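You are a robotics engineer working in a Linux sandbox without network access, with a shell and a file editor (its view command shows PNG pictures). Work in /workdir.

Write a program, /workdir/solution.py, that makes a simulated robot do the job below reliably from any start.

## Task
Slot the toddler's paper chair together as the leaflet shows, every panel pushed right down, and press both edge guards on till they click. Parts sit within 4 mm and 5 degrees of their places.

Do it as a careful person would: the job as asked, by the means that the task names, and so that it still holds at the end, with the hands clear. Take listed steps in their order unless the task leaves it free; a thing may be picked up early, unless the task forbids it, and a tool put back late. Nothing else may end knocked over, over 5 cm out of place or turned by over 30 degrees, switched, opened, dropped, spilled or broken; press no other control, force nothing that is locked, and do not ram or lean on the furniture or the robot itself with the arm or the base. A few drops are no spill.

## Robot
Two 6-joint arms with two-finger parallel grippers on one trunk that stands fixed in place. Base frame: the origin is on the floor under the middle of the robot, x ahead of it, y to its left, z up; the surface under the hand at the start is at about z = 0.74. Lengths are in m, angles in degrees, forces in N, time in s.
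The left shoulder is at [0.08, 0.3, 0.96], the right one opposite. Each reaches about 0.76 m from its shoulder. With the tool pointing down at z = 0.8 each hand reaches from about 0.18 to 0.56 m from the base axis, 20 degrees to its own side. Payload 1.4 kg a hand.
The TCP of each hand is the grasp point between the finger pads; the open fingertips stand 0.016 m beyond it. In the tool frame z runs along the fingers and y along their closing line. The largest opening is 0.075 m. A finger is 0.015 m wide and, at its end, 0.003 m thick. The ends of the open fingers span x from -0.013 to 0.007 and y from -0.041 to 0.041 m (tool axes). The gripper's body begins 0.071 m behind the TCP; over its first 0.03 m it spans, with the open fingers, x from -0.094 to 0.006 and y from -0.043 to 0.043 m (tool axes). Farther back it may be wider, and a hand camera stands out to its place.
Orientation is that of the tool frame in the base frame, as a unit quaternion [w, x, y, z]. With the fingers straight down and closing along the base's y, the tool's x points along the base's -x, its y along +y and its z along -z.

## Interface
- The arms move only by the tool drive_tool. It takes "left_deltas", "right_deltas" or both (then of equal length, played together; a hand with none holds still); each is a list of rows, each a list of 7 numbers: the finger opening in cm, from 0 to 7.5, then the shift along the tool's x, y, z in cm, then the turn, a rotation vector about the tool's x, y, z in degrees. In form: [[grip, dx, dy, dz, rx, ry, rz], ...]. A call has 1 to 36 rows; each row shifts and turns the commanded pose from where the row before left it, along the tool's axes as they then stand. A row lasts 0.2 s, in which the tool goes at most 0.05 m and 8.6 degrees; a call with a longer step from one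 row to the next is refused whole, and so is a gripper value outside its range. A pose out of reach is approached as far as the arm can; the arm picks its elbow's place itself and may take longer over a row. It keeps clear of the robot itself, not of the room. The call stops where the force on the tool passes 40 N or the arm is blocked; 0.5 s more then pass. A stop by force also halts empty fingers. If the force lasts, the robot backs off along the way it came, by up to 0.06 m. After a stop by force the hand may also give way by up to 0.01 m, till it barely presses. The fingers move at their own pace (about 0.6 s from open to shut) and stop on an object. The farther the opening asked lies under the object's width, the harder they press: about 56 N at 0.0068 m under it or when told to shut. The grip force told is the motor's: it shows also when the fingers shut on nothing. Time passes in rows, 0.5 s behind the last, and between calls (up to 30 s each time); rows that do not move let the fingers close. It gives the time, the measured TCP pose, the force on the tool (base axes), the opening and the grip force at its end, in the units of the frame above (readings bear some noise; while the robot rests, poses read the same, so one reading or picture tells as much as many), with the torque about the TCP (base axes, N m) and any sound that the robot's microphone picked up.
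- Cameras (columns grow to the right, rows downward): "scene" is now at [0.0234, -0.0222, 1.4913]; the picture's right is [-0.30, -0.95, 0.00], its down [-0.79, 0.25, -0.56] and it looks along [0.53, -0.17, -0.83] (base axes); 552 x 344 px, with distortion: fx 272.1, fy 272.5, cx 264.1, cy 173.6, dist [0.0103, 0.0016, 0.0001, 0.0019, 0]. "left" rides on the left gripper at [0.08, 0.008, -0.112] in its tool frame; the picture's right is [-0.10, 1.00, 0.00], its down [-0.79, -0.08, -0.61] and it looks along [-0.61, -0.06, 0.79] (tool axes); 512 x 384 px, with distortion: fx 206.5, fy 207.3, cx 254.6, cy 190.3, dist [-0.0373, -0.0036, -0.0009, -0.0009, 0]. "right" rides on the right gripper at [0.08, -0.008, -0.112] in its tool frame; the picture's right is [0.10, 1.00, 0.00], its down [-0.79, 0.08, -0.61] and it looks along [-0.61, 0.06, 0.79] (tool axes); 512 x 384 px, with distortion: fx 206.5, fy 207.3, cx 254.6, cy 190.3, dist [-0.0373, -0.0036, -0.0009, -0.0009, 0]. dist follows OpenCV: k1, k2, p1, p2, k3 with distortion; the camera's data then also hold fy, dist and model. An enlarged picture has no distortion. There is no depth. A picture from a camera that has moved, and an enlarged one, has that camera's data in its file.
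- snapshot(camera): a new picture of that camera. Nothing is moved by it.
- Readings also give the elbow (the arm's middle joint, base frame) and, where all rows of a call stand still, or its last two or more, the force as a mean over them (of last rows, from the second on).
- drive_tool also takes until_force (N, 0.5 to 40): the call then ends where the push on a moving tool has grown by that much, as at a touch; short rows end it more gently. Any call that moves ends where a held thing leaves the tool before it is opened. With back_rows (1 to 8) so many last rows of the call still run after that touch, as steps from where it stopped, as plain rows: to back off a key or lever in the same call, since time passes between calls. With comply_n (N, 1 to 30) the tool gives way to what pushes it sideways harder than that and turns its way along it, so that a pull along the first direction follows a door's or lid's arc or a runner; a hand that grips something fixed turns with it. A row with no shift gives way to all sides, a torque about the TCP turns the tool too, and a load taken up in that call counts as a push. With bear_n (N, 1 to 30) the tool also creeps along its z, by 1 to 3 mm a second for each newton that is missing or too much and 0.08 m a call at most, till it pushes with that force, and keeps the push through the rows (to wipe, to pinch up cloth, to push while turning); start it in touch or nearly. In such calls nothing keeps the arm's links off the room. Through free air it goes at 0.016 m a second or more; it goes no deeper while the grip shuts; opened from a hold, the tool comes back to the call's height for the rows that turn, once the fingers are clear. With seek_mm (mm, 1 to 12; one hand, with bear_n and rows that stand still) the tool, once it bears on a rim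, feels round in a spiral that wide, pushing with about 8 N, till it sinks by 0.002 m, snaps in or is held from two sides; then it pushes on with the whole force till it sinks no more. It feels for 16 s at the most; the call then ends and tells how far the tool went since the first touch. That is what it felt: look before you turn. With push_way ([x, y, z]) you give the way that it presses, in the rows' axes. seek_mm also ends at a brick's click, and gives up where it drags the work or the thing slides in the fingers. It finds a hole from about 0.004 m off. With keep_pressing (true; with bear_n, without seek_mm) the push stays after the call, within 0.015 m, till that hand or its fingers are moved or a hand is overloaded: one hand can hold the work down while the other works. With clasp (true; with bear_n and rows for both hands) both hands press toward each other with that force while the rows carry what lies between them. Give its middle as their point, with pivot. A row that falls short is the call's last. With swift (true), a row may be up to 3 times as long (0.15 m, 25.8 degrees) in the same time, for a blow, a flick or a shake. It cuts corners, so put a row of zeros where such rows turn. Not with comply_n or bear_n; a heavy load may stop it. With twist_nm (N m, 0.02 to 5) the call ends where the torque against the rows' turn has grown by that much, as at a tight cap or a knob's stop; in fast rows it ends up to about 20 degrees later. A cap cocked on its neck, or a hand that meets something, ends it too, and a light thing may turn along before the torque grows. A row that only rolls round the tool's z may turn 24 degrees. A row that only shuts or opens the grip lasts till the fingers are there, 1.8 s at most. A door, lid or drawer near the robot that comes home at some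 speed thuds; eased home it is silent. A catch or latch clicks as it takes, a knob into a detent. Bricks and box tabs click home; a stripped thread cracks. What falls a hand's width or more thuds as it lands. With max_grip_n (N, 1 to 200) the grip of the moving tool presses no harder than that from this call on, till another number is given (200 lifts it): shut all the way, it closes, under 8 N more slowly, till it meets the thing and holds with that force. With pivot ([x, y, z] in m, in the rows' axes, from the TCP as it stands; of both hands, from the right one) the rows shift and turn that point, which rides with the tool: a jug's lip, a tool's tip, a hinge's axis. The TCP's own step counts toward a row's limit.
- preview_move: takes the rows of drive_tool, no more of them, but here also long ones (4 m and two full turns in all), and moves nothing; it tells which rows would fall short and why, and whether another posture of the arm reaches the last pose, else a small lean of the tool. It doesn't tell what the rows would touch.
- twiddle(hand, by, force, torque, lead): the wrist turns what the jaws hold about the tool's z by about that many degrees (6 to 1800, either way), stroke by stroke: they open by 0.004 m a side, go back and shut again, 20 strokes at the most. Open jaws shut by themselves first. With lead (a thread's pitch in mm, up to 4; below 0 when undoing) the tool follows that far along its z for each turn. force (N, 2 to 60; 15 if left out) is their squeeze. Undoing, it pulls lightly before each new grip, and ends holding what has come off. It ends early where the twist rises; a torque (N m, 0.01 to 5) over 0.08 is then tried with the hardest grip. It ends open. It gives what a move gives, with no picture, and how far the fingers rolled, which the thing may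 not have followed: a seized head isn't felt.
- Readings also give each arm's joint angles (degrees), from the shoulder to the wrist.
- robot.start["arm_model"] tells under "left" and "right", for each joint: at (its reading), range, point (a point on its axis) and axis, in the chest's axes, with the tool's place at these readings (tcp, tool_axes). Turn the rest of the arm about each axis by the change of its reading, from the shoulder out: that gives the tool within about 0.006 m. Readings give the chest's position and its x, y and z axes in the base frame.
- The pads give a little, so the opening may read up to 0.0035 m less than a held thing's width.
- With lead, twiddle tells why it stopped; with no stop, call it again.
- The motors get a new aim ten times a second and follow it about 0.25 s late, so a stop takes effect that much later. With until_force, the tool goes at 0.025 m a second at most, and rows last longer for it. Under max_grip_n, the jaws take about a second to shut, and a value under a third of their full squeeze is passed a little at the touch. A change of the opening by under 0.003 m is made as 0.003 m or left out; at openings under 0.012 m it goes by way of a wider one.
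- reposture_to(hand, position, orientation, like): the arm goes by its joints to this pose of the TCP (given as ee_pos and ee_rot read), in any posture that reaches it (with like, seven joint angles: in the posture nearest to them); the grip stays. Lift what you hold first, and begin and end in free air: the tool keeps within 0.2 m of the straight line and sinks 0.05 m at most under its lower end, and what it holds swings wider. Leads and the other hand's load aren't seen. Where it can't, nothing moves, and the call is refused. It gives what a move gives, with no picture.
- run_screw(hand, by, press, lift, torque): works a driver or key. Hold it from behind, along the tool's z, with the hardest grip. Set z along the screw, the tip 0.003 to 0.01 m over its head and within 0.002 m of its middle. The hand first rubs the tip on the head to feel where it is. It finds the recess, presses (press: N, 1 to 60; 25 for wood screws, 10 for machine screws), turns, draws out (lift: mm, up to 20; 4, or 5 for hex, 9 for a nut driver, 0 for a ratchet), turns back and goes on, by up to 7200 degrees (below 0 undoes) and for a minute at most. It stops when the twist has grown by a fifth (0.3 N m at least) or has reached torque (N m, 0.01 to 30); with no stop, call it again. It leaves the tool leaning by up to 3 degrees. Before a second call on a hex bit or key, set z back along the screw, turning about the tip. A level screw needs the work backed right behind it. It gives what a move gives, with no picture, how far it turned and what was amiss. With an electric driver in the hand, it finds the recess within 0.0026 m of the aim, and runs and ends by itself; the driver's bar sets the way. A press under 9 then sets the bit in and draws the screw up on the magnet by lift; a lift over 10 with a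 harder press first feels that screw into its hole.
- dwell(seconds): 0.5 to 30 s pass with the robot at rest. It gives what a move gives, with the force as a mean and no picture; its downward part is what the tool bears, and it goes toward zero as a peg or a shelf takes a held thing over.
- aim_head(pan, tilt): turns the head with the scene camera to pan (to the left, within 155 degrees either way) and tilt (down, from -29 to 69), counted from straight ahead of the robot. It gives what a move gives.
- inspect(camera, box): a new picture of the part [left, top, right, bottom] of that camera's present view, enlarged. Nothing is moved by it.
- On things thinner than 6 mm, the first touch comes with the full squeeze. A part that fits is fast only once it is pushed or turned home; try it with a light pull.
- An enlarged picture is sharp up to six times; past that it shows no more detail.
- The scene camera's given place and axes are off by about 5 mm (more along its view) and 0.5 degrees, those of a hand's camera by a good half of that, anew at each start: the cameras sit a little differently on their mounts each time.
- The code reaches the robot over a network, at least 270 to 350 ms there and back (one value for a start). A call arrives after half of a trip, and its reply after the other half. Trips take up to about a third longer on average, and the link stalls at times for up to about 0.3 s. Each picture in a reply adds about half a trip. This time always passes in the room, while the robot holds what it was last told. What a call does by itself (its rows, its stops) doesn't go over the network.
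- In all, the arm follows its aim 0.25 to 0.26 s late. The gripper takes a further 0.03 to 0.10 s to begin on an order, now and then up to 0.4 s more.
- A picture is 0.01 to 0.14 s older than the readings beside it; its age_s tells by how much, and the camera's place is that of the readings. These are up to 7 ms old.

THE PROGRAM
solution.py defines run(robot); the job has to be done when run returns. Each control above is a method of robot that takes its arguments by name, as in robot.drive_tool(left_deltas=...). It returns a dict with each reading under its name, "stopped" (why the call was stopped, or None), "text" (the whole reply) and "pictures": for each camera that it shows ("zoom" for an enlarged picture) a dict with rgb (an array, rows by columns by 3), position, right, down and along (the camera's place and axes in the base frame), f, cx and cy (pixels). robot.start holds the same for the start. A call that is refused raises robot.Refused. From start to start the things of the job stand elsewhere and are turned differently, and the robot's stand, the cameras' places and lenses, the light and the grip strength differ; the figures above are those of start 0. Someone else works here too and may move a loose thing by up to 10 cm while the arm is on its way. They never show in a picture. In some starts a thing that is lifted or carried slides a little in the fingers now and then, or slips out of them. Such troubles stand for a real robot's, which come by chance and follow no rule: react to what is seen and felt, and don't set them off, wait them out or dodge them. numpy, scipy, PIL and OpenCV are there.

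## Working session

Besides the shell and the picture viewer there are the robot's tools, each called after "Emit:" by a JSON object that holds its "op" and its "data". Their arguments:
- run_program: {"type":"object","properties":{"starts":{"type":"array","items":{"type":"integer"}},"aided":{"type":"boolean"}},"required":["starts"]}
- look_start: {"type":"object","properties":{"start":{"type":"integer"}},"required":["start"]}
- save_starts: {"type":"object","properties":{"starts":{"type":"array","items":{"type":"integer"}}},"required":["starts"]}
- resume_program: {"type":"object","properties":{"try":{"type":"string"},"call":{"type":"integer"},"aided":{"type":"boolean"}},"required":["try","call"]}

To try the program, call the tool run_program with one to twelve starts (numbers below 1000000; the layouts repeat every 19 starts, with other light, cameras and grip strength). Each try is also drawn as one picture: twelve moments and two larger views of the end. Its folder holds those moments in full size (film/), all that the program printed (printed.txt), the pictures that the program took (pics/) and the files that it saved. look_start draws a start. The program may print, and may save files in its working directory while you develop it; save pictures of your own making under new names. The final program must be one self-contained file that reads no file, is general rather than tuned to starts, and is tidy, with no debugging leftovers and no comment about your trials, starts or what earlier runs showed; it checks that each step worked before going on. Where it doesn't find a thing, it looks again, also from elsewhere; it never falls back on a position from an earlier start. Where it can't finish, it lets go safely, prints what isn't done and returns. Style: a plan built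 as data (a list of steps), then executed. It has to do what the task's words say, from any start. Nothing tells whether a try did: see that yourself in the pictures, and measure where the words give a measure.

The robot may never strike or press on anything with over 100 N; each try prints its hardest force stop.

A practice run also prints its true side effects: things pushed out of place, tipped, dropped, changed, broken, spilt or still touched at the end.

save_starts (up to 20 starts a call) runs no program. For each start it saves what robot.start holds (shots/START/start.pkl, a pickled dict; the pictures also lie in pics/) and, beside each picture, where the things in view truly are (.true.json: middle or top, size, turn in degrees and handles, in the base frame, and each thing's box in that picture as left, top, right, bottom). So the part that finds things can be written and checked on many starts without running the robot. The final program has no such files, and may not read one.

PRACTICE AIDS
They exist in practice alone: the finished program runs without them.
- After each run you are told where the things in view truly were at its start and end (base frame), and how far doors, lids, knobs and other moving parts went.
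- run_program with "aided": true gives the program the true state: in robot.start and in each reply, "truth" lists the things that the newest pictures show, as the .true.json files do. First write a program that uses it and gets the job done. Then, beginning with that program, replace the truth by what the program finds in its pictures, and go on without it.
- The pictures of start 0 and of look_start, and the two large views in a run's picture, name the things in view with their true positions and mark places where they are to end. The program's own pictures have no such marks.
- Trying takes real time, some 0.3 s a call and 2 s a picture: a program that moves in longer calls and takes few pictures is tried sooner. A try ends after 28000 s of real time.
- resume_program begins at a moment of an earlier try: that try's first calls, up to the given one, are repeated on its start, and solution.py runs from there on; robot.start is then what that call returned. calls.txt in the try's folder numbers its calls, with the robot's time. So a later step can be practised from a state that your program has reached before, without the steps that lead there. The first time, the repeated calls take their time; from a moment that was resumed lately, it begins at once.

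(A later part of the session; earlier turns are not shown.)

```bash
cd /workdir/dev; cat src/70_panels.py src/75_slats.py
```

```text
# ---------------------------------------------------------------- slotting parts in from above

ALONG, ACROSS = 0, 1
SEATED_SPREAD = spread([1.2, 0.8, 5], [1.0, 1.5, 0.3])


def slotting_ease(cell, hand, part, place, grips):
    """For the two ways round in which a part fits its place, and for each grip: how easily a hand gets it there."""
    kind, obstacles = KINDS[part.shape], cell.fixtures(part)
    return np.array([hand.ease((raised(poses, kind.release), kind.width + 0.012, obstacles),
                               (raised(poses, kind.catches[0] + 0.025), kind.width, obstacles))
                     for poses in (tool_poses(cell.frame.T @ way, grips) for way in (place, place @ HALF_TURN))])


def plan_top_grip(cell, part, place):
    """The best grip for taking a part and slotting it in, and its ease."""
    kind, grips = KINDS[part.shape], top_grips(part.shape)
    hand, plumb = getattr(cell, kind.side), righted(part, part.shape.hull[1, 2])
    if 3 * DEG < abs(lean_of(part)) < 20 * DEG:
        grips = grips + [grip._replace(T=plumb @ grip.T, back=part.T[2, :3], cost=grip.cost + 3) for grip in grips]
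    poses = tool_poses(part.T, grips)
    ease = hand.ease((poses, kind.opening, cell.fixtures(part)), (raised(poses, 0.1), kind.opening, []))
    grips, ease = list(itertools.compress(grips, ease > -3)), ease[ease > -3]
    if not grips:
        return -99, None
    ease = np.minimum(ease, slotting_ease(cell, hand, part, place, grips).max(0))
    k = np.where(ease > 4, ease - 0.7 * np.array([grip.cost for grip in grips]), ease - 4).argmax()
    return ease[k], grips[k]


def post_watcher(cell, hand, spot, busy=()):
    """Takes an idle hand to where its camera looks across the chair at a spot in it, clear of the busy bodies."""
    if np.array_equal(hand.watching, spot):
        return
    random, count, target = np.random.default_rng(0), 5000, apply(cell.frame.T, spot)
    aside = random.uniform((-0.15, 0.13, 0.02), (0.03, 0.42, 0.22), (count, 3)) * [1, hand.arm.sign, 1]
    eyes, distances = apply(cell.frame.T, spot + aside), np.linalg.norm(aside, axis=1)
    sights = unit(target - eyes)
    rays = unit(hand.camera.rays(random.uniform((0.22, 0.15), (0.78, 0.3), (count, 2)) * hand.camera.size))
    turns = (Rotation.from_rotvec(sights * random.uniform(-np.pi, np.pi, (count, 1)))
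             * Rotation.from_rotvec(unit(np.cross(rays, sights)) * np.arccos((rays * sights).sum(1, keepdims=True))))
    poses = np.tile(np.eye(4), (count, 1, 1))
    poses[:, :3, :3], poses[:, :3, 3] = turns.as_matrix(), eyes - turns.apply(hand.camera.T[:3, 3])
    q, room = hand.offsets.reading(poses)
    costs = (7 * abs(aside[:, 0]) / distances + 8 * distances + 3 * abs(aside[:, 2] / distances - 0.45)
             + 0.5 * np.linalg.norm(q - hand.joints(), axis=1) + 100 * (room < 6))
    best = np.argsort(costs)[:min(300, (room >= 6).sum())]
    if len(best):
        best = best[hand.room(q[best], [*cell.obstacles(hand), *busy], hand_balls(hand.opening)) > 0.035][:20]
    if not len(best):
        raise Trouble(f"the {hand.side} hand finds no place to watch from")
    posts = apply(cell.frame.T, [(spot[0], y, spot[2]) for y in (-0.14, -0.1, 0.1, 0.14)])
    beside = apply(cell.frame.T, spot + np.outer((-0.017, 0.017), X))
    landmarks = apply(cell.frame.T, FRAME.middle[FRAME.middle[:, 2] > SEAT * MM])
    for k in best:
        own = hand.bodies(q[k])
        shown = hand.camera.holds(hand.camera.project(apply(inverse(poses[k]), landmarks)))
        costs[k] += (8 * hidden(beside, eyes[k], [*busy]).mean() + 2 * hidden(posts, cell.wide.T[:3, 3], own).sum()
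                     - 3 * (shown & ~hidden(landmarks, eyes[k], [own[0], *busy])).mean())
    k = best[costs[best].argmin()]
    print("   watch", hand.side, (aside[k] / MM).round(), (q[k] / DEG).round(), round(costs[k], 1), len(best))
    hand.travel(q[k])
    hand.watching = spot


def holding(cell, hand, place, height=0.0):
    """The tool pose at which a hand holds its load so high above a place in the chair."""
    return raised(cell.frame.T @ place @ inverse(hand.hold), height)


def lower_in(cell, hand, place, catches, release, look_anew, within=3 * MM):
    """Lowers the held part into its slots in stages, to release above its place.

    catches are the heights at which it can come down on a rim, each with the axis along which it is then likely off.
    There it is lifted a little, looked at and tried beside that spot.
    """
    part, beside, top = hand.load, np.zeros(3), catches[0][0]

    def above(height):
        return holding(cell, hand, place @ shift(beside), height)

    def lower(height):
        hand.straight(above(height), onward=True)
        print("   lowered", round(height / MM), (twist(cell.frame.T @ place, part.T) * [1e3, 1e3, 1e3, 57, 57, 57]).round(1))
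        return twist(cell.frame.T @ place @ shift(beside), part.T)[:3]

    def passes(catch):
        goal = max(catch - 0.014, release)
        if hand.where()[2, 3] > above(catch + 0.009)[2, 3] and np.linalg.norm(lower(catch + 0.006)[:2]) > within / 2.5:
            lower(catch + 0.003)
        return any(lower(goal)[2] < max(goal + 0.004, catch - 0.007) for _ in range(2))

    hand.travel(shift(-cell.frame.T[:3, 0] * 0.01) @ above(top + 0.03 + 0.015 * hand.offsets.doubt(above(top))))
    close_in(hand, lambda: above(top + 0.014), look_anew, within)
    for catch, axis in catches:
        nudges = iter((0, 1, -1, 2, -2))
        while not passes(catch):
            hand.straight(above(catch + 0.014))
            nudge = next(nudges, None)
            if nudge is None:
                hand.straight(above(top + 0.02))
                raise Trouble(f"the {part.name} does not go into its slots")
            look_anew()
            beside[axis] = nudge * within
            hand.settle(above(catch + 0.014), within / 3)
    if catches[-1][0] - 0.014 > release + MM:
        lower(release)


def height_off(cell, part, place):
    """How far a part stands above or below its place, at its worst corner."""
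    return abs(part.corners() - apply(cell.frame.T @ place, part.shape.corners))[:, 2].max()


def look_at_seat(cell, hand, part, place):
    """Finds a part that was let go at a place. Returns the share of its edges that agree."""
    views = cell.observe(hand, around(cell, part))
    return match(Freedom([part], part.T, SEATED_SPREAD), views, [part], cell.things, (0.3, 1, 3), 0.8)


def press_down(cell, part, place):
    """Presses with closed fingers on the top of a part, toward its higher end. Returns the hand that did it."""
    options = list(itertools.product((0, 25, 75, 100), (-20, -10, 0, 10, 20, 30, 65, 75, 85), (90, -90)))
    top, end = part.shape.hull[1, 2], np.sign(part.T[2, 0]) or 1
    best_spot = 100 if abs(part.T[2, 0]) > DEG else 0
    touches = np.array([top_grip([end * spot * MM, 0, top], tilt * DEG, spin * DEG)
                        @ shift([0.002, 0, -0.015] if tilt < 45 else [-0.005, 0, -0.007]) for spot, tilt, spin in options])
    poses, costs = part.T @ touches, np.array([abs(tilt) / 30 + abs(spot - best_spot) / 40 for spot, tilt, _ in options])
    ease = np.array([hand.ease((raised(poses, 0.04), 0, []), (poses, 0, cell.fixtures(part))) for hand in cell.hands])
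    h, k = np.unravel_index((ease - costs * (ease > 4) - 8 * (ease <= 4)).argmax(), ease.shape)
    if ease[h, k] < 0:
        raise Trouble(f"the top of the {part.name} cannot be reached")
    hand, touch = cell.hands[h], inverse(cell.frame.T) @ poses[k]
    cell.make_way(hand)
    hand.travel(raised(poses[k], 0.04), 0)
    close_in(hand, lambda: raised(cell.frame.T @ touch, 0.02), lambda: look(cell, hand, around(cell, part)))
    for height in (0.008, -0.006):
        hand.straight(raised(cell.frame.T @ touch, height), onward=True)
    hand.push(-8 * Z)
    hand.withdraw(Z * 0.045)
    return hand


def see_home(cell, hand, part, place, find=look_at_seat, mend=press_down):
    """Makes sure that a part is right down in its slots."""
    for _ in range(4):
        part.T = cell.frame.T @ place
        share = find(cell, hand, part, place)
        print("   seated", round(share, 2), (twist(cell.frame.T @ place, part.T) * [1e3, 1e3, 1e3, 57, 57, 57]).round(1))
        if share < 0.5:
            part.on = None
            raise Unclear(f"the {part.name} is not seen in its place")
        if height_off(cell, part, place) < 3 * MM:
            return
        hand = mend(cell, part, place)
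    raise Trouble(f"the {part.name} does not go right down")


def fetch(cell, name, place):
    """Gets the handiest part of this name into a hand, by its top. One that has fallen over goes by both hands."""
    hand = cell.holder() or getattr(cell, KINDS[SHAPES[name]].side)
    part = hand.load
    if not part:
        parts = cell.waiting(name)
        cell.make_way(hand)
        get_bearings(cell, hand, parts[0].on or parts[len(parts) // 2])
        (ease, grip), part = max(((plan_top_grip(cell, part, place), part) for part in parts),
                                 key=lambda option: min(option[0][0], 6) + 100 * option[1].T[1, 3])
        if ease >= (4 if abs(part.T[2, 1]) > 0.5 else 0):
            print("   grip", round(ease), round(grip.T[0, 3] / MM), round(np.arcsin(grip.T[0, 2]) / DEG), round(np.arcsin(grip.T[1, 2]) / DEG))
            pick_up(cell, hand, part, grip)
    if not hand.load or hand.last_grip.back[2] < 0.9:
        grips = top_grips(part.shape)
        ease = slotting_ease(cell, cell.other(hand), part, place, grips).max(0)
        hand_over(cell, hand, part, [grip._replace(cost=grip.cost + 12 - e) for grip, e in zip(grips, ease) if e > 2])
        hand.park()


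def slot_in(cell, name, place):
    """Lowers a cross bar, rib or channel into its slots."""
    kind = KINDS[SHAPES[name]]
    hand = getattr(cell, kind.side)
    if not cell.placed(name, place):
        fetch(cell, name, place)
        hand = cell.holder()
        part, grip = hand.load, hand.last_grip._replace(T=inverse(hand.hold))
        way = (place, place @ HALF_TURN)[slotting_ease(cell, hand, part, place, [grip]).argmax()]
        lower_in(cell, hand, way, list(zip(kind.catches, (ACROSS, ALONG))), kind.release,
                 lambda: look(cell, hand, around(cell, part)))
        let_go(hand, cell.frame)
        part.T = cell.frame.T @ place
        hand.straight(raised(hand.where(), 0.055))
    see_home(cell, hand, cell.placed(name, place), place)


def around(cell, part):
    """Points that the scene camera should take in to show a part and the chair under it."""
    seat = list(itertools.product((-0.148, 0.148), (-0.125, 0.125), [SEAT * MM - 0.04]))
    return np.vstack([part.corners(), apply(cell.frame.T, seat)])


def cube_round(point, reach=0.03):
    return point + reach * np.array(list(itertools.product((-1, 1), repeat=3)))


def in_chair(x, y, z, turn=0):
    return pose(Z * turn * DEG, np.array([x, y, z]) * MM)


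# ---------------------------------------------------------------- back slats

SLAT_WIDTH = 0.052
SLAT_NOTCH = 0.016
SLAT_RELEASE = 0.014
HELD_SLAT_SPREAD = spread(4, [1, 1, 1])
SEATED_SLAT_SPREAD = spread([2.5, 0.5, 7], [0.7, 1.8, 0.15])


def slat_stroke(place):
    """How far above its place a slat is clear of its slots."""
    step_top = max(box[1, 2] for box in FRAME.boxes if abs(box[1, 0] - place[0, 3] + 4 * MM) < MM)
    return step_top + SLAT_WIDTH / 2 - place[2, 3]


def plan_edge_grip(cell, slat, place):
    """The right hand's best grip across the slat's long edges, from the front, and its ease."""
    grips = []
    for spot, swing, pitch in itertools.product(range(-30, 31, 15), range(-30, 31, 10), (10, 20)):
        T = backed(pose(Z * swing * DEG, X * spot * MM) @ pose(-X * (90 + pitch) * DEG) @ HALF_TURN, 0.006 * (1 - pitch / 20))
        grips.append(Grip(T, -T[:3, 2], SLAT_WIDTH, 0.075, EDGE_FORCE, abs(spot) / 15 + abs(swing) / 8 + (20 - pitch) / 2))
    poses, obstacles = tool_poses(cell.frame.T @ place, grips), cell.fixtures(slat)
    ease = cell.right.ease((raised(poses, SLAT_RELEASE), SLAT_WIDTH + 0.006, obstacles),
                           (backed(raised(poses, SLAT_RELEASE), 0.03), SLAT_WIDTH + 0.006, obstacles),
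                           (raised(poses, slat_stroke(place) + 0.025), SLAT_WIDTH, obstacles))
    k = (ease - 0.5 * np.array([grip.cost for grip in grips])).argmax()
    return ease[k], grips[k]


def slot_mouth(place):
    """The middle of the upper end of a slat's left slot."""
    return np.array([place[0, 3], SIDE_Y * MM, place[2, 3] + slat_stroke(place) - SLAT_WIDTH / 2])


def watch_slat(cell, slat, place, sigma):
    """Measures a slat from beyond its left end. Returns the share of its edges that agree."""
    mouth = apply(cell.frame.T, slot_mouth(place))
    return cell.measure(cell.left, slat, sigma, around(cell, slat), np.vstack([slat.corners(), cube_round(mouth)]))


def find_seated_slat(cell, _, slat, place):
    if cell.left.watching is None:
        cell.make_way(cell.left)
    post_watcher(cell, cell.left, slot_mouth(place))
    return watch_slat(cell, slat, place, SEATED_SLAT_SPREAD)


def watch_held_slat(cell, slat, place):
    if watch_slat(cell, slat, place, HELD_SLAT_SPREAD) < 0.55:
        raise Unclear(f"the {slat.name} is not seen over its slots")


def draw_out(hand, sink):
    """Draws the lower finger from under a slat. It sinks meanwhile, so that it cannot bind and drag the chair along."""
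    T = hand.where()
    back = -unit(T[:3, 2] * [1, 1, 0])
    hand.straight(shift(0.016 * back - sink * Z) @ T, 0.03, onward=True)
    print("   drawn", ((hand.where() - T)[:3, 3] / MM).round(1), round(-np.arcsin(T[2, 2]) / DEG))
    hand.straight(shift(0.012 * back) @ backed(hand.where(), 0.03), 0.05, onward=True)


def release_slat(cell, slat, place):
    """Loosens the grip, and lowers the slat on the lower finger till that slips away under it."""
    hand = cell.right
    height = twist(cell.frame.T @ place, slat.T)[2]
    let_go(hand, cell.frame, 0.004)
    slat.T = cell.frame.T @ place
    hand.opening += 0.003
    draw_out(hand, max(height - SLAT_RELEASE + 0.003, 0.003))


def lower_slat(cell, slat, place):
    """Lowers a slat by its edges till the slots guide it, while the left hand watches."""
    hand, stroke = cell.right, slat_stroke(place)
    busy = hand.bodies_at(holding(cell, hand, place, stroke + 0.04), holding(cell, hand, place))
    post_watcher(cell, cell.left, slot_mouth(place), busy)
    lower_in(cell, hand, place, [(stroke, ALONG), (stroke - SLAT_NOTCH, ACROSS)],
             max(stroke - SLAT_NOTCH - 0.016, SLAT_RELEASE), lambda: watch_held_slat(cell, slat, place))
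    release_slat(cell, slat, place)


def mend_slat(cell, slat, place):
    """Presses a slat down; one that sits beside its notches is taken by the edges again and moved over them."""
    off, hand, balls = twist(cell.frame.T @ place, slat.T), cell.right, hand_balls(cell.right.opening)
    if clearance(carried(hand.where()[None], balls), balls[:, 3], [slat])[0] < 0.01:
        draw_out(hand, 0.005)
        return hand
    if abs(off[0]) < 2 * MM or off[2] < SLAT_NOTCH - 0.004:
        return press_down(cell, slat, place)
    hand.take(slat, grasp(cell, hand, slat, plan_edge_grip(cell, slat, place)[1]._replace(opening=SLAT_WIDTH + 0.011)))
    hand.straight(raised(hand.where(), 0.004), onward=True)
    close_in(hand, lambda: holding(cell, hand, place, SLAT_NOTCH + 0.004), lambda: watch_held_slat(cell, slat, place))
    release_slat(cell, slat, place)
    return hand


def slot_slat(cell, name, place):
    """Brings a back slat to its slots by way of both hands."""
    if not cell.placed(name, place):
        slat = cell.waiting(name)[0]
        if not cell.right.load:
            ease, grip = plan_edge_grip(cell, slat, place)
            print("   edge grip", round(ease, 1), grip.T[:3, 3].round(3), grip.T[:3, 2].round(2))
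            if ease < 0:
                raise Trouble(f"the place of the {name} cannot be reached")
            hand_over(cell, cell.left, slat, [grip])
        lower_slat(cell, slat, place)
    see_home(cell, cell.left, cell.placed(name, place), place, find_seated_slat, mend_slat)
```

```bash
cd /workdir/dev; cat src/80_guards.py src/85_frame.py src/90_run.py
```

```text
# ---------------------------------------------------------------- edge guards

RESTS = [pose(X * roll * DEG, Z * height * MM) for roll, height in ((0, 8.5), (90, 6.5), (-90, 6.5), (180, 8.5))]
LYING_SPREAD = spread(2.5, 3)
SIDEWAYS_SPREAD = spread([3, 0.3, 3], [0.3, 1.5, 0.3])
GUARD_DEPTH = 0.012
CLICK_FORCES = (15, 24, 32, 40, 48)
FINGER_OUTLINE = np.array([(x, 0, z) for z, front, back, _ in FINGER[:4] for x in (front, back)]) * MM


def floor_under(cell, view, pixel):
    """The height of seat, stand or table, whichever a small thing at this pixel lies on."""
    for body, height, half in ((cell.frame, SEAT_TOP, (0.135, 0.15)), (cell.stand, PLATE, STAND.hull[1, :2])):
        floor = TABLE_TOP + height * MM
        local = apply(inverse(body.T), view.on_level(pixel, floor + 0.008)[0])
        seated = body is cell.stand or any(part.shape is CHANNEL for part in cell.group(body))
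        if seated and (abs(local[:2]) < half).all():
            return floor
    return TABLE_TOP


def green_spots(cell, view):
    """The pixels of each green patch that no known thing accounts for, largest first."""
    mask = (view.colour_map("green") > 0.4).astype(np.uint8)
    for body in cell.things:
        if body.colour == "green":
            outline = cv2.convexHull(view.project(body.corners()).astype(np.int32))
            cv2.fillConvexPoly(mask, outline, 0)
            cv2.polylines(mask, [outline], True, 0, 5)
    count, labels = cv2.connectedComponents(cv2.morphologyEx(mask, cv2.MORPH_OPEN, np.ones((2, 2), np.uint8)))
    spots = [np.argwhere(labels == k)[:, ::-1] for k in range(1, count)]
    return sorted((s for s in spots if 60 < len(s) * (850 / view.f) ** 2 < 2500), key=len, reverse=True)


def guard_faces(T, eye, rays):
    """For each ray, a number for the face of a guard that it meets; 0 for none."""
    start, rays = apply(inverse(T), eye), (rays @ T[:3, :3])[:, None] + 1e-9
    ends = (GUARD.boxes[:, 0] - start) / rays, (GUARD.boxes[:, 1] - start) / rays
    entries = np.minimum(*ends)
    depths = np.where(entries.max(2) < np.maximum(*ends).min(2), entries.max(2), 9)
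    index, box = np.arange(len(rays)), depths.argmin(1)
    axis = entries[index, box].argmax(1)
    inner = abs(start[axis] + depths[index, box] * rays[index, 0, axis]) < GUARD.hull[1, axis] - MM
    return (depths[index, box] < 9) * (1 + axis + 3 * inner)


def seam_lead(view, T):
    """For a guard on its side: how much plainer a seam shows next to its closed edge, where it belongs, than opposite."""
    across = np.outer((1, -1), np.arange(3.25, 6.1, 0.25))[..., None, None] * Z
    points = apply(T, (across + np.linspace(-14, 14, 29)[:, None] * X + Y * 6.3 * T[2, 1]) * MM)
    tones = cv2.remap(view.tones[..., 1], view.project(points).reshape(-1, 29, 2).astype(np.float32), None, cv2.INTER_LINEAR)
    tones = tones.mean(1).reshape(2, -1)
    closed, opened = abs(2 * tones[:, 3:-3] - tones[:, 6:] - tones[:, :-6]).max(1)
    return (closed - opened) * abs(T[2, 1])


def fit_guard(cell, view, spot):
    """The pose of a guard, on any of its faces at about a spot, that best explains the picture; and how well, up to 1."""
    outline = view.project(apply(spot, np.array(list(itertools.product((-25, 25), (-14, 14), (0, 19)))) * MM))
    pixels = np.argwhere(cv2.fillConvexPoly(np.zeros(view.size[::-1]), cv2.convexHull(outline.astype(np.int32)), 1))[:, ::-1]
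    pixels, eye = pixels[::len(pixels) // 4000 + 1], view.T[:3, 3]
    others = [body for body in cell.things + view.covers if body.on or body.shape is not GUARD]
    pixels = pixels[~hidden(view.on_level(pixels, spot[2, 3] + 0.017), eye, others)]
    red, tone, _ = view.tones[pixels[:, 1], pixels[:, 0]].T
    green, rays = np.clip((tone - red - 0.2) / 0.15, 0, 1), view.rays(pixels)

    def merit(T):
        faces = guard_faces(T, eye, rays)
        means = np.bincount(faces, green * tone, 7) / (np.bincount(faces, green, 7) + 1e-6)
        means[4:] = means[4:].clip(None, means[1:4].max() - 0.4)
        alike = np.exp(-((tone - means[faces]) / 0.3) ** 2)
        return (green * (faces > 0) * alike).sum() / (np.maximum(green, faces > 0).sum() + 1e-6)

    fits = []
    for rest, swing in itertools.product(RESTS, (-15, 15)):
        T = spot @ pose(Z * swing * DEG)
        best = merit(T @ rest)
        for size in (3, 3, 3, 1.5, 1.5, 1.5, 0.7, 0.7, 0.3):
            for step in np.vstack([np.diag(spread(size, 3 * size))[[0, 1, 5]] * sign for sign in (1, -1)]):
                value = merit(moved(T, step) @ rest)
                if value > best:
                    best, T = value, moved(T, step)
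        fits.append((best + 4 * np.clip(seam_lead(view, T @ rest), -0.03, 0), T @ rest))
    print("   fits", np.round([max(a[0], b[0]) for a, b in zip(fits[::2], fits[1::2])], 2))
    return max(fits, key=lambda fit: fit[0])


def spot_of(cell, view, patch):
    """The place and direction of a small long patch, on what it lies on."""
    floor = floor_under(cell, view, patch.mean(0))
    points = view.on_level(patch, floor + 0.01)[:, :2]
    along = np.linalg.eigh(np.cov(points.T))[1][:, 1]
    return pose(Z * np.arctan2(along[1], along[0]), [*points.mean(0), floor])


def find_guards(cell):
    """Finds the guards that lie loose, first at the stand's front, then farther round."""
    cell.things = [b for b in cell.things if b.on or b.shape is not GUARD]
    for body, x, half in ((cell.stand, -0.1, 0.13), (cell.frame, 0, 0.25), (cell.stand, 0, 0.28)):
        square = apply(body.T, list(itertools.product((x - half, x + half), (-half, half), [0])))
        view = cell.head_view(square)
        for patch in green_spots(cell, view)[:4]:
            close = cell.head_view(view.on_level(patch, TABLE_TOP))
            for spot in [spot_of(cell, close, patch) for patch in green_spots(cell, close)[:2]]:
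                merit, T = fit_guard(cell, close, spot)
                print("   guard", round(merit, 2), T[:3, 3].round(3), round(heading(T) / DEG), T[2, :3].round(1))
                if merit > 0.72:
                    cell.things.append(Body("guard", GUARD, T, "green"))
            if sum(b.shape is GUARD for b in cell.things) >= 2:
                return cell.waiting("guard")
    return cell.waiting("guard")


def guard_grips():
    """Tool poses on a guard by its sides or ends, the openings that they need, and what each costs."""
    options = list(itertools.product((0, 180, 90, -90), range(-180, 180, 10)))
    grips = np.array([backed(top_grip([0, 0, 0], tilt * DEG, spin * DEG), 0.011) for spin, tilt in options])
    return grips, np.array([0.013 if spin in (0, 180) else 0.036 for spin, _ in options])


def clear_of(floor, poses, gap=1.5 * MM):
    """Tool poses raised where the fingers would come closer to a floor than gap."""
    poses = np.array(poses).reshape(-1, 4, 4)
    poses[:, 2, 3] += (floor + gap - carried(poses, FINGER_OUTLINE)[..., 2].min(1)).clip(0, 0.008)
    return poses


def bottom_of(T):
    return apply(T, GUARD.corners)[:, 2].min()


def plan_guard_move(cell, guard, place):
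    """The next move on the easiest way of a guard to its post: hand, grip, width, and where to set it down.

    It may have to be stood on the seat and taken anew, to turn it over or to reach the post.
    """
    grips, widths = guard_grips()
    spots = [(x, y) for x in (-115, -60) for y in (-90, -30, 30, 90)]
    rests = [guard.T, *(cell.frame.T @ place @ way for way in (np.eye(4), HALF_TURN))]
    rests += [cell.frame.T @ in_chair(x, y, SEAT_TOP, yaw) @ rest
              for (x, y), yaw, rest in itertools.product(spots, range(0, 360, 20), RESTS[:3]) if x < -100 or yaw % 60 == 0]
    poses = np.array([clear_of(bottom_of(T), T @ grips) for T in rests])
    obstacles, costs = cell.fixtures(guard), np.full((2, len(rests), len(grips)), np.inf)
    for (h, hand), width in itertools.product(enumerate(cell.hands), set(widths)):
        some = poses[:, widths == width].reshape(-1, 4, 4)
        ease = hand.ease((raised(some, 0.035), width + 0.024, []), (some, width + 0.024, obstacles)).reshape(len(rests), -1)
        costs[h][:, widths == width] = np.where(ease > 2, 6 / ease.clip(2, 9) + (width > 0.02) * 0.2, np.inf)
    for h, post, g in zip(*np.nonzero(np.isfinite(costs[:, 1:3]))):
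        hand = cell.hands[h]
        q = hand.offsets.reading(poses[1 + post, g])[0][0]
        costs[h, 1 + post, g] += 25 * np.linalg.norm(twist(*hand.arm.forward([q, hand.leaning(q, -10 * Z)])[0])[:3])
    to_go = np.full(len(rests), np.inf)
    to_go[1:3] = 0
    for _ in range(3):
        onward = costs + to_go[:, None]
        whole = costs + onward.min(1, keepdims=True) + 1
        to_go[3:] = whole.min((0, 2))[3:]
    h, g = np.unravel_index(whole[:, 0].argmin(), (2, len(grips)))
    if guard.on:
        h, g = cell.hands.index(guard.on), np.einsum("nij,ji->n", grips[:, :3, :3], guard.on.hold[:3, :3]).argmax()
    rest = 1 + onward[h, 1:, g].argmin()
    if not np.isfinite(onward[h, rest, g] if guard.on else whole[h, 0, g]):
        raise Trouble("no way is found to bring a guard to its post")
    return cell.hands[h], grips[g], widths[g], inverse(cell.frame.T) @ rests[rest]


def look_at_guard(cell, hand, guard):
    middle = guard.T[:3, 3]
    look(cell, hand, cube_round(middle, 0.08), [] if hand.load else [(guard, LYING_SPREAD)], cube_round(middle))


def take_guard(cell, hand, guard, grip, width):
    def at_guard(height=0.0):
        return raised(clear_of(bottom_of(guard.T), raised(guard.T @ grip, -0.002))[0], height)

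    hand.travel(at_guard(0.04), width + 0.024)
    close_in(hand, lambda: at_guard(0.028), lambda: look_at_guard(cell, hand, guard), 4 * MM)
    reach_for(hand, guard, at_guard())
    hand.take(guard, close_on(hand, guard, Grip(grip, Z, width, width + 0.024, 200, 0)))
    hand.straight(raised(hand.where(), 0.04))


def set_guard_down(cell, hand, guard, rest):
    def at_rest(height=0.0):
        return raised(clear_of(bottom_of(cell.frame.T @ rest), cell.frame.T @ rest @ inverse(hand.hold))[0], height)

    hand.travel(at_rest(0.035))
    with contextlib.suppress(Unclear):
        close_in(hand, lambda: at_rest(0.02), lambda: look_at_guard(cell, hand, guard), 6 * MM)
    hand.straight(at_rest(-0.002), until_force=8)
    let_go(hand, None, 0.02)
    hand.straight(raised(hand.where(), 0.035))


def watch_guard(cell, watcher, guard):
    middle = guard.T[:3, 3]
    if cell.measure(watcher, guard, SIDEWAYS_SPREAD, cube_round(middle, 0.08), cube_round(middle, 0.04)) < 0.45:
        raise Unclear("the guard is not seen over its post")


def click_guard_on(cell, hand, guard, place):
    """Sets the held guard on its post while the other hand watches, and pushes ever harder till it clicks."""
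    watcher = cell.other(hand)

    def above(height):
        return holding(cell, hand, place, height)

    def look_anew():
        look_at_guard(cell, hand, guard)
        watch_guard(cell, watcher, guard)

    def tell(*what):
        print("   press", *what, (twist(cell.frame.T @ place, guard.T) * [1e3, 1e3, 1e3, 57, 57, 57]).round(1), hand.tells("contact_force"), cell.heard)

    cell.heard = ""
    post_watcher(cell, watcher, place[:3, 3], hand.bodies_at(above(0.06), above(0)))
    lower_in(cell, hand, place, [(GUARD_DEPTH, ACROSS)], 0.001, look_anew, 1.5 * MM)
    for _ in range(3):
        watch_guard(cell, watcher, guard)
        tell("on")
        if abs(twist(cell.frame.T @ place, guard.T)[0]) < 1.8 * MM:
            break
        for height in (0.006, 0.005, 0):
            hand.straight(above(height), onward=True)
    way = cell.frame.T[:3, :3] @ [-0.05, -0.07 * np.sign(place[1, 3]), -1]
    for force in CLICK_FORCES:
        hand.push(force * way)
        tell(force)
        if "snap" in cell.heard or "click" in cell.heard:
            let_go(hand, cell.frame, 0.02)
            guard.T = cell.frame.T @ place
            return hand.withdraw(Z * 0.035)
    raise Trouble("the guard does not click")


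def put_guard_on(cell, _, place):
    """Brings a guard to a post, by way of the seat where need be, and presses it on."""
    for _ in range(6):
        if cell.placed("guard", place):
            return
        guard = cell.holder() and cell.holder().load
        if not guard:
            for hand in cell.hands:
                hand.park()
            guard = min(find_guards(cell), key=lambda guard: np.linalg.norm((guard.T - cell.frame.T @ place)[1:3, 3]))
        hand, grip, width, rest = plan_guard_move(cell, guard, place)
        print("   move", hand.side, width, grip[:3, 2].round(2), rest[:3, 3].round(3), round(heading(rest) / DEG), rest[2, :3].round())
        if not hand.load:
            take_guard(cell, hand, guard, grip, width)
        if rest[2, 3] > 0.3:
            click_guard_on(cell, hand, guard, rest)
        else:
            set_guard_down(cell, hand, guard, rest)
    raise Trouble("the guard does not get to its post")


# ---------------------------------------------------------------- pulling the frame within reach

FOOTPRINT = np.array([(x, y, 5) for x in np.linspace(-148, 148, 16) for y in (-SIDE_Y - 3, SIDE_Y + 3)]) * MM


def step_ease(cell, step):
    """How easily a step can be done with the frame where it is now."""
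    if step.do is put_guard_on:
        grips, widths = guard_grips()
        poses = cell.frame.T @ step.place @ grips[widths < 0.02]
        return max(hand.ease((raised(poses, 0.03), 0.03, []), (poses, 0.03, cell.fixtures())).max() for hand in cell.hands)
    parts = cell.waiting(step.part)
    if step.do is slot_slat:
        return plan_edge_grip(cell, parts[0], step.place)[0]
    things = cell.things
    part = sorted(parts, key=lambda part: part.T[1, 3])[-1 if step.place[0, 3] < -0.1 else 0]
    cell.things = [b for b in things if b is part or not b.on]
    ease = plan_top_grip(cell, part, step.place)[0]
    cell.things = things
    return ease


def best_frame_pose(cell, steps):
    """The nearest pose, with a free way to it, at which the frame is well within reach for all steps; None if it is now."""
    home, steps = cell.frame.T, list(steps)
    neighbours = [b for b in cell.fixtures(cell.frame) if b is not TABLE]

    def gap(poses):
        points = carried(poses, np.vstack([FOOTPRINT, FOOTPRINT + Z * 0.035]))
        return clearance(points, np.zeros(points.shape[1]), neighbours)

    moves = np.array(list(itertools.product(range(0, -140, -15), range(-45, 46, 15), [0], [0], [0], range(-28, 29, 4))))
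    costs = np.hypot(moves[:, 0], moves[:, 1]) / 40 + abs(moves[:, 5]) / 12
    moves = moves * spread(1, 1)
    ways = np.min([gap(np.array([moved(home, move * share) for move in moves])) for share in (0.3, 0.65, 1)], axis=0)
    free = ways >= min(0.014, gap(home[None])[0] - 2 * MM)
    best = -np.inf, None
    for cost, move in sorted(zip(costs[free], moves[free]), key=lambda option: option[0]):
        cell.frame.T, merit = moved(home, move), 10 - cost
        for step in steps[:]:
            if merit <= best[0]:
                break
            ease = step_ease(cell, step) - cost + 3 * (not cost)
            if ease < merit:
                merit = ease
                steps.sort(key=lambda other: other is not step)
        if merit > best[0]:
            best = merit, cell.frame.T if cost else None
    cell.frame.T = home
    print("   frame", round(best[0], 1), best[1] is not None and (twist(home, best[1]) * [1e3, 1e3, 1e3, 57, 57, 57]).round())
    return best[1]


def drag_frame(cell, goal):
    """Takes the frame by the top edge of a side and slides it over the table."""
    options = list(itertools.product((-58.5, -8.5), range(-20, 61, 10), (0, 180)))
    choices = []
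    for hand in cell.hands:
        grips = np.array([top_grip(np.array([x, hand.arm.sign * SIDE_Y, SEAT - 8]) * MM, tilt * DEG, spin * DEG)
                          for x, tilt, spin in options])
        others = cell.fixtures(cell.frame)
        ease = hand.ease((raised(cell.frame.T @ grips, 0.075), 0.026, []), (cell.frame.T @ grips, 0.026, cell.fixtures()),
                         (goal @ grips, 0.026, others))
        choices += [(e - abs(tilt - 20) / 20 + x / 50, hand, grip) for e, grip, (x, tilt, _) in zip(ease, grips, options)]
    _, hand, grip = max(choices, key=lambda choice: choice[0])
    cell.make_way(hand)
    get_bearings(cell, hand, cell.frame)
    start = cell.frame.T
    grasp(cell, hand, cell.frame, Grip(grip, Z, 0.006, 0.026, 200, 0))
    hand.straight(goal @ inverse(start) @ hand.offsets.true(hand.aim())[0][0], until_force=20)
    hand.grip(0.026)
    cell.frame.T = goal
    hand.straight(raised(hand.where(), 0.05))
    hand.park()
    cell.survey()


def bring_frame_near(cell, *_):
    """Looks the table over, and draws the frame nearer if some place in it is out of reach."""
    if not cell.beyond:
        cell.survey()
    for _ in range(3):
        goal = best_frame_pose(cell, [step for step in PLAN if step.place is not None])
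        if goal is None:
            return
        drag_frame(cell, goal)
        print("   dragged", (twist(goal, cell.frame.T) * [1e3, 1e3, 1e3, 57, 57, 57]).round())


# ---------------------------------------------------------------- the plan

def check_chair(cell, *_):
    """With the hands clear, looks whether every part that shows is still in its place."""
    for hand in cell.hands:
        hand.park()
    cell.survey()
    for step in PLAN[1:-1]:
        part = cell.placed(step.part, step.place)
        if part.shape in (BAR, RIB):
            continue
        view, before = cell.head_view(part.corners()), part.T
        share = match(Freedom([part], part.T, spread([1, 1, 2], 0.6)), [view], [part], cell.things, (0.3, 1), 0.8)
        print("   checked", step.part, round(share, 2), (twist(before, part.T) * [1e3, 1e3, 1e3, 57, 57, 57]).round(1))
        if share < 0.45:
            raise Unclear(f"the {step.part} is not seen in its place")


Step = collections.namedtuple("Step", "part do place")
TRIES = 5
PLAN = [
    Step("frame", bring_frame_near, None),
    Step("rear bar", slot_in, in_chair(BAR_X[1], 0, 109, 90)),
    Step("front bar", slot_in, in_chair(BAR_X[0], 0, 109, 90)),
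    Step("right rib", slot_in, in_chair(-33.5, RIB_Y[0], 119)),
    Step("middle rib", slot_in, in_chair(-33.5, RIB_Y[1], 119)),
    Step("left rib", slot_in, in_chair(-33.5, RIB_Y[2], 119)),
    *(Step("channel", slot_in, in_chair(x, 0, 133.5, 90)) for x in CHANNEL_X),
    *(Step(f"{colour} slat", slot_slat, in_chair(x, 0, foot + 10, -90))
      for colour, x, foot in zip(("green", "yellow", "red"), SLAT_X, SLAT_FOOT)),
    *(Step("guard", put_guard_on, in_chair(131.5, y, 340.5)) for y in (-SIDE_Y, SIDE_Y)),
    Step("whole chair", check_chair, None),
]


def step_back(cell):
    """Takes the hands out of the way: upward, but backward from astride a slat."""
    for hand in cell.hands:
        if not hand.parked() and hand.watching is None:
            T = hand.where()
            way = -T[:3, 2] if abs(T[2, 1]) > 0.7 and not hand.load else Z
            ways = [way * d for d in (0.02, 0.04, 0.06) if hand.offsets.reading(shift(way * d) @ T)[1][0] > 1]
            if ways:
                hand.withdraw(ways[-1], until_force=20)
    for hand in sorted(cell.hands, key=lambda hand: hand.watching is None):
        hand.park()


def set_aside(cell, hand):
    """Puts what a hand still holds down on a free part of the table."""
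    part = hand.load
    places = np.array([pose(Z * yaw * DEG, [x, y, 0]) @ pose(rest[:3, :3]) for rest in (RESTS[0], part.T) for x, y, yaw in itertools.product(
        np.arange(0.26, 0.6, 0.04), np.arange(-0.6, 0.6, 0.04), range(0, 360, 30))])
    places[:, 2, 3] = TABLE_TOP + 0.015 - carried(places, part.shape.corners)[..., 2].min(1)
    obstacles, poses = cell.fixtures(part), places @ inverse(hand.hold)
    ease = np.minimum(hand.ease((poses, hand.width + 0.012, obstacles)),
                      clearance(carried(places, part.shape.balls), part.shape.balls[:, 3], obstacles) / MM)
    if ease.max() < 0:
        raise Trouble(f"no free place is found for the {part.name}")
    hand.travel(raised(poses[ease.argmax()], 0.02))
    hand.straight(raised(poses[ease.argmax()], -0.015), until_force=8)
    let_go(hand, None)


def carry_out(cell, step):
    """Does a step; after a trouble, steps back, finds everything anew and tries again."""
    for attempt in range(TRIES):
        try:
            if attempt:
                step_back(cell)
                cell.survey()
            step.do(cell, step.part, step.place)
            return True
        except (Trouble, ValueError) as trouble:
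            print(f"{step.part}: {trouble}")
    return False


def give_up(cell, steps):
    for hand in cell.hands:
        with contextlib.suppress(Trouble, ValueError):
            step_back(cell)
            if hand.load:
                set_aside(cell, hand)
                step_back(cell)
    print("Not done:", ", ".join(step.part for step in steps))


def run(robot):
    cell = Cell(robot)
    cell.open_view()
    for index, step in enumerate(PLAN):
        if not carry_out(cell, step):
            return give_up(cell, PLAN[index:])
    print("The chair is slotted together and both guards have clicked on.")
```

```bash
cd /workdir/dev; cat t36.py; cat sim.py | head -120; cat t6.py
```

```text
"""mock: recovery planning for fallen parts. t36.py start case..."""
from sim import *
dv.find_guards=lambda c:c.waiting("guard")
n=int(sys.argv[1])
def lay(cell,name,roll,foot_y,foot_z):
    p=cell.named(name); p.on=None; lo=p.shape.hull[0,2]; y=apply(inverse(cell.stand.T),p.T[:3,3])
    p.T=cell.stand.T@pose(X*roll*DEG,[y[0],y[1]+foot_y*MM,foot_z*MM])@shift(-Z*lo); return p
def upto(cell,k):
    ch=sorted([b for b in cell.things if b.shape is CHANNEL],key=lambda b:-b.T[1,3])
    for s in PLAN[1:k]:
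        p=ch.pop(0) if s.part=='channel' else cell.named(s.part); p.T=cell.frame.T@s.place; p.on=cell.frame
base=new(n); g=best_frame_pose(base,[s for s in PLAN if s.place is not None])
cases=dict(barflat=(1,'rear bar',90,-10,3),bar2flat=(2,'front bar',90,-3,28),barlean=(1,'rear bar',-19,6,26),bar2lean=(2,'front bar',-27,2,26),
 ribflat=(3,'right rib',90,-3,28),riblean=(3,'right rib',-28,0,26),ribup=(3,'right rib',-18,11,26),greenlean=(10,'green slat',-42,-2,27),greenright=(10,'green slat',42,2,27),greenup=(10,'green slat',-18,17,26),greenupr=(10,'green slat',18,-17,26),
 yellowflat=(11,'yellow slat',90,-3,28),redflat=(12,'red slat',-90,-40,28),chan=(9,'channel',90,0,0),chan2=(9,'channel',-90,0,0),slatseat=(11,'yellow slat',90,0,0))
for c in sys.argv[2:] or cases:
    k,name,roll,fy,fz=cases[c]; cell=new(n)
    if g is not None: cell.frame.T=g
    upto(cell,k)
    if name=='channel':
        p=cell.waiting('channel')[0]; p.T=pose(Z*heading(p.T),[*p.T[:2,3],.74+.033])@pose(X*roll*DEG)
    elif c=='slatseat':
        p=cell.named(name); p.on=None; p.T=cell.frame.T@in_chair(-20,0,163,-80)@pose(X*roll*DEG)
    else: lay(cell,name,roll,fy,fz)
    t=time.time(); print('==',n,c,end=' ')
    try: PLAN[k].do(cell,PLAN[k].part,PLAN[k].place); print('OK',round(time.time()-t))
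    except Trouble as e: print('TROUBLE',e,round(time.time()-t),cell.robot.calls)
"""kinematic mock, no vision"""
from dv import *
import dv
class Mock:
    class Refused(Exception): pass
    def __init__(s,n):
        s.start=pickle.load(open(f'/workdir/shots/{n}/start.pkl','rb')); s.n=n
        s.truth=json.load(open(f'/workdir/shots/{n}/pics/000_scene.true.json'))['things']
        s.r=dict(s.start,text='',stopped=None); s.clock=0; s.told=dict(left=1,right=1); s.calls=0; s.width=lambda h:0
        s.T={h:pose(Rotation.from_quat([*s.r[h+'_ee_rot'][1:],s.r[h+'_ee_rot'][0]]).as_matrix(),s.r[h+'_ee_pos']) for h in('left','right')}
    def drive_tool(s,left_deltas=(),right_deltas=(),**k):
        s.r=dict(s.r); s.clock+=.85+.2*max(len(left_deltas),len(right_deltas)); s.calls+=1
        for h,rows in(('left',left_deltas),('right',right_deltas)):
            assert len(rows)<=36
            for r in rows:
                assert np.linalg.norm(r[1:4])<=5 and np.linalg.norm(r[4:])<=8.6 and 0<=r[0]<=7.5,r
                if 'until_force' in k: s.clock+=max(0,np.linalg.norm(r[1:4])/2.5-.2)
                s.T[h]=s.T[h]@pose(np.radians(r[4:]),np.array(r[1:4])/100); s.r[h+'_opening']=r[0]/100 or (s.width(h) if s.told[h] else s.r[h+'_opening']); s.told[h]=r[0]
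            q=Rotation.from_matrix(s.T[h][:3,:3]).as_quat(); s.r[h+'_ee_pos']=s.T[h][:3,3].copy(); s.r[h+'_ee_rot']=[q[3],*q[:3]]
        return s.r
    def __getattr__(s,n): return lambda **k:s.r
def survey(c):
    if c.beyond: return
    c.wide=Body("v",None,shift([.03,0,1.49]))
    g=lambda n:[t for t in c.robot.truth if n in t['name']]
    c.frame.T=tpose(g('frame')[0],90,.74); b=dict(min(g('bar'),key=lambda t:t['centre'][1])); b['yaw']=(b['yaw']+90)%180-90
    M=tpose(b,0,.74)@shift([0,.119,0])@inverse(c.stand.T)
    for m in c.group(c.stand): m.T=M@m.T
    for t in g('channel'):
        t=dict(t); t['yaw']=(t['yaw']+90)%180-90; c.things.append(Body('channel',CHANNEL,tpose(t)@pose(X*t['tilt']*DEG*(-1 if t['centre'][1]>c.frame.T[1,3]-.3 else 1))))
    for t in g('guard'): c.things.append(Body('guard',GUARD,tpose(t,90)@pose(X*t['tilt']*DEG*np.random.default_rng(int(t['yaw'])+200).choice([-1,1])),'green'))
    c.beyond=c.unknown_ground()
def observe(c,hand,*a,**k):
    c.robot.clock+=1.5
    hand.offsets.learn(hand.joints(),hand.read(),spread(1,.2)); return []
def patch():
    Cell.wide=None
    Cell.survey=survey; Cell.observe=observe; dv.agreement=lambda *a,**k:(1,100); dv.match=lambda *a:1; dv.find_guards=lambda c:c.waiting("guard")
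def new(n):
    patch(); m=Mock(n); c=Cell(m)
    def width(h):
        T=m.T[h]; o=[b for b in c.things if b.shape not in(FRAME,STAND)]
        b=min(o,key=lambda b:clearance(T[None,None,:3,3],np.zeros(1),[b])[0]); y=abs(inverse(b.T)[:3,:3]@T[:3,1])
        return np.ptp(b.shape.hull,axis=0)[y.argmax()]-.001
    m.width=width; c.open_view(); c.survey(); return c
def prefill(cell,slats=0):
    chans=sorted([b for b in cell.things if b.shape is CHANNEL],key=lambda b:-b.T[1,3])
    plan=[(cell.named(n),in_chair(x,0,109,90)) for n,x in(('rear bar',BAR_X[1]),('front bar',BAR_X[0]))]
    plan+=[(cell.named(n),in_chair(-33.5,y,119)) for n,y in zip(('right rib','middle rib','left rib'),RIB_Y)]
    plan+=[(b,in_chair(x,0,133.5,90)) for b,x in zip(chans,CHANNEL_X[::-1])]
    plan+=[(cell.named(n+' slat'),in_chair(x,0,f+10,-90)) for n,x,f in zip(('green','yellow','red'),SLAT_X,SLAT_FOOT)][:slats]
    for p,T in plan: p.T=cell.frame.T@T; p.on=cell.frame
def why(hand,T,opening,obs):
    q,room=hand.offsets.reading(T); P,j=hand.offsets.true(q); balls=hand_balls(opening); balls[balls[:,2]>-.03,3]-=.008
    links,radii=hand.arm.link_balls(j); rid=carried(P,balls)
    own=np.linalg.norm(rid[:,::3,None]-links[:,None,:7],axis=3)-balls[::3,3,None]-radii[:7]
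    o=[(b.name,k,round(c*1e3)) for b in obs for k,c in (('h',clearance(rid,balls[:,3],[b])[0]),('l',clearance(links,radii,[b])[0])) if c<.015]
    print('q',(q[0]/DEG).round(),'room',room.round(),'own',round(own.min()*1e3+10),np.unravel_index(own.argmin(),own.shape)[1:],o)
Cell.measure=lambda c,hand,*a:(observe(c,hand),1)[1]
_push=Hand.push
Hand.push=lambda h,f:(_push(h,f),setattr(h.cell,'heard','snap'))
Cell.named=lambda c,n:next(b for b in c.things if b.name==n)
Cell.head_view=lambda *a:None
from sim import *
dv.find_guards=lambda c:c.waiting("guard"); dv._check=lambda *a:None; dv._rel=lambda c:None
n=int(sys.argv[1]); dv._cell=lambda r:new(n); dv._layout=lambda r:n%19; dv.PLAN[-1]=dv.PLAN[-1]._replace(do=lambda *a:None)
exec(open(sys.argv[2]).read(),dv.__dict__); dv.run(None)
```

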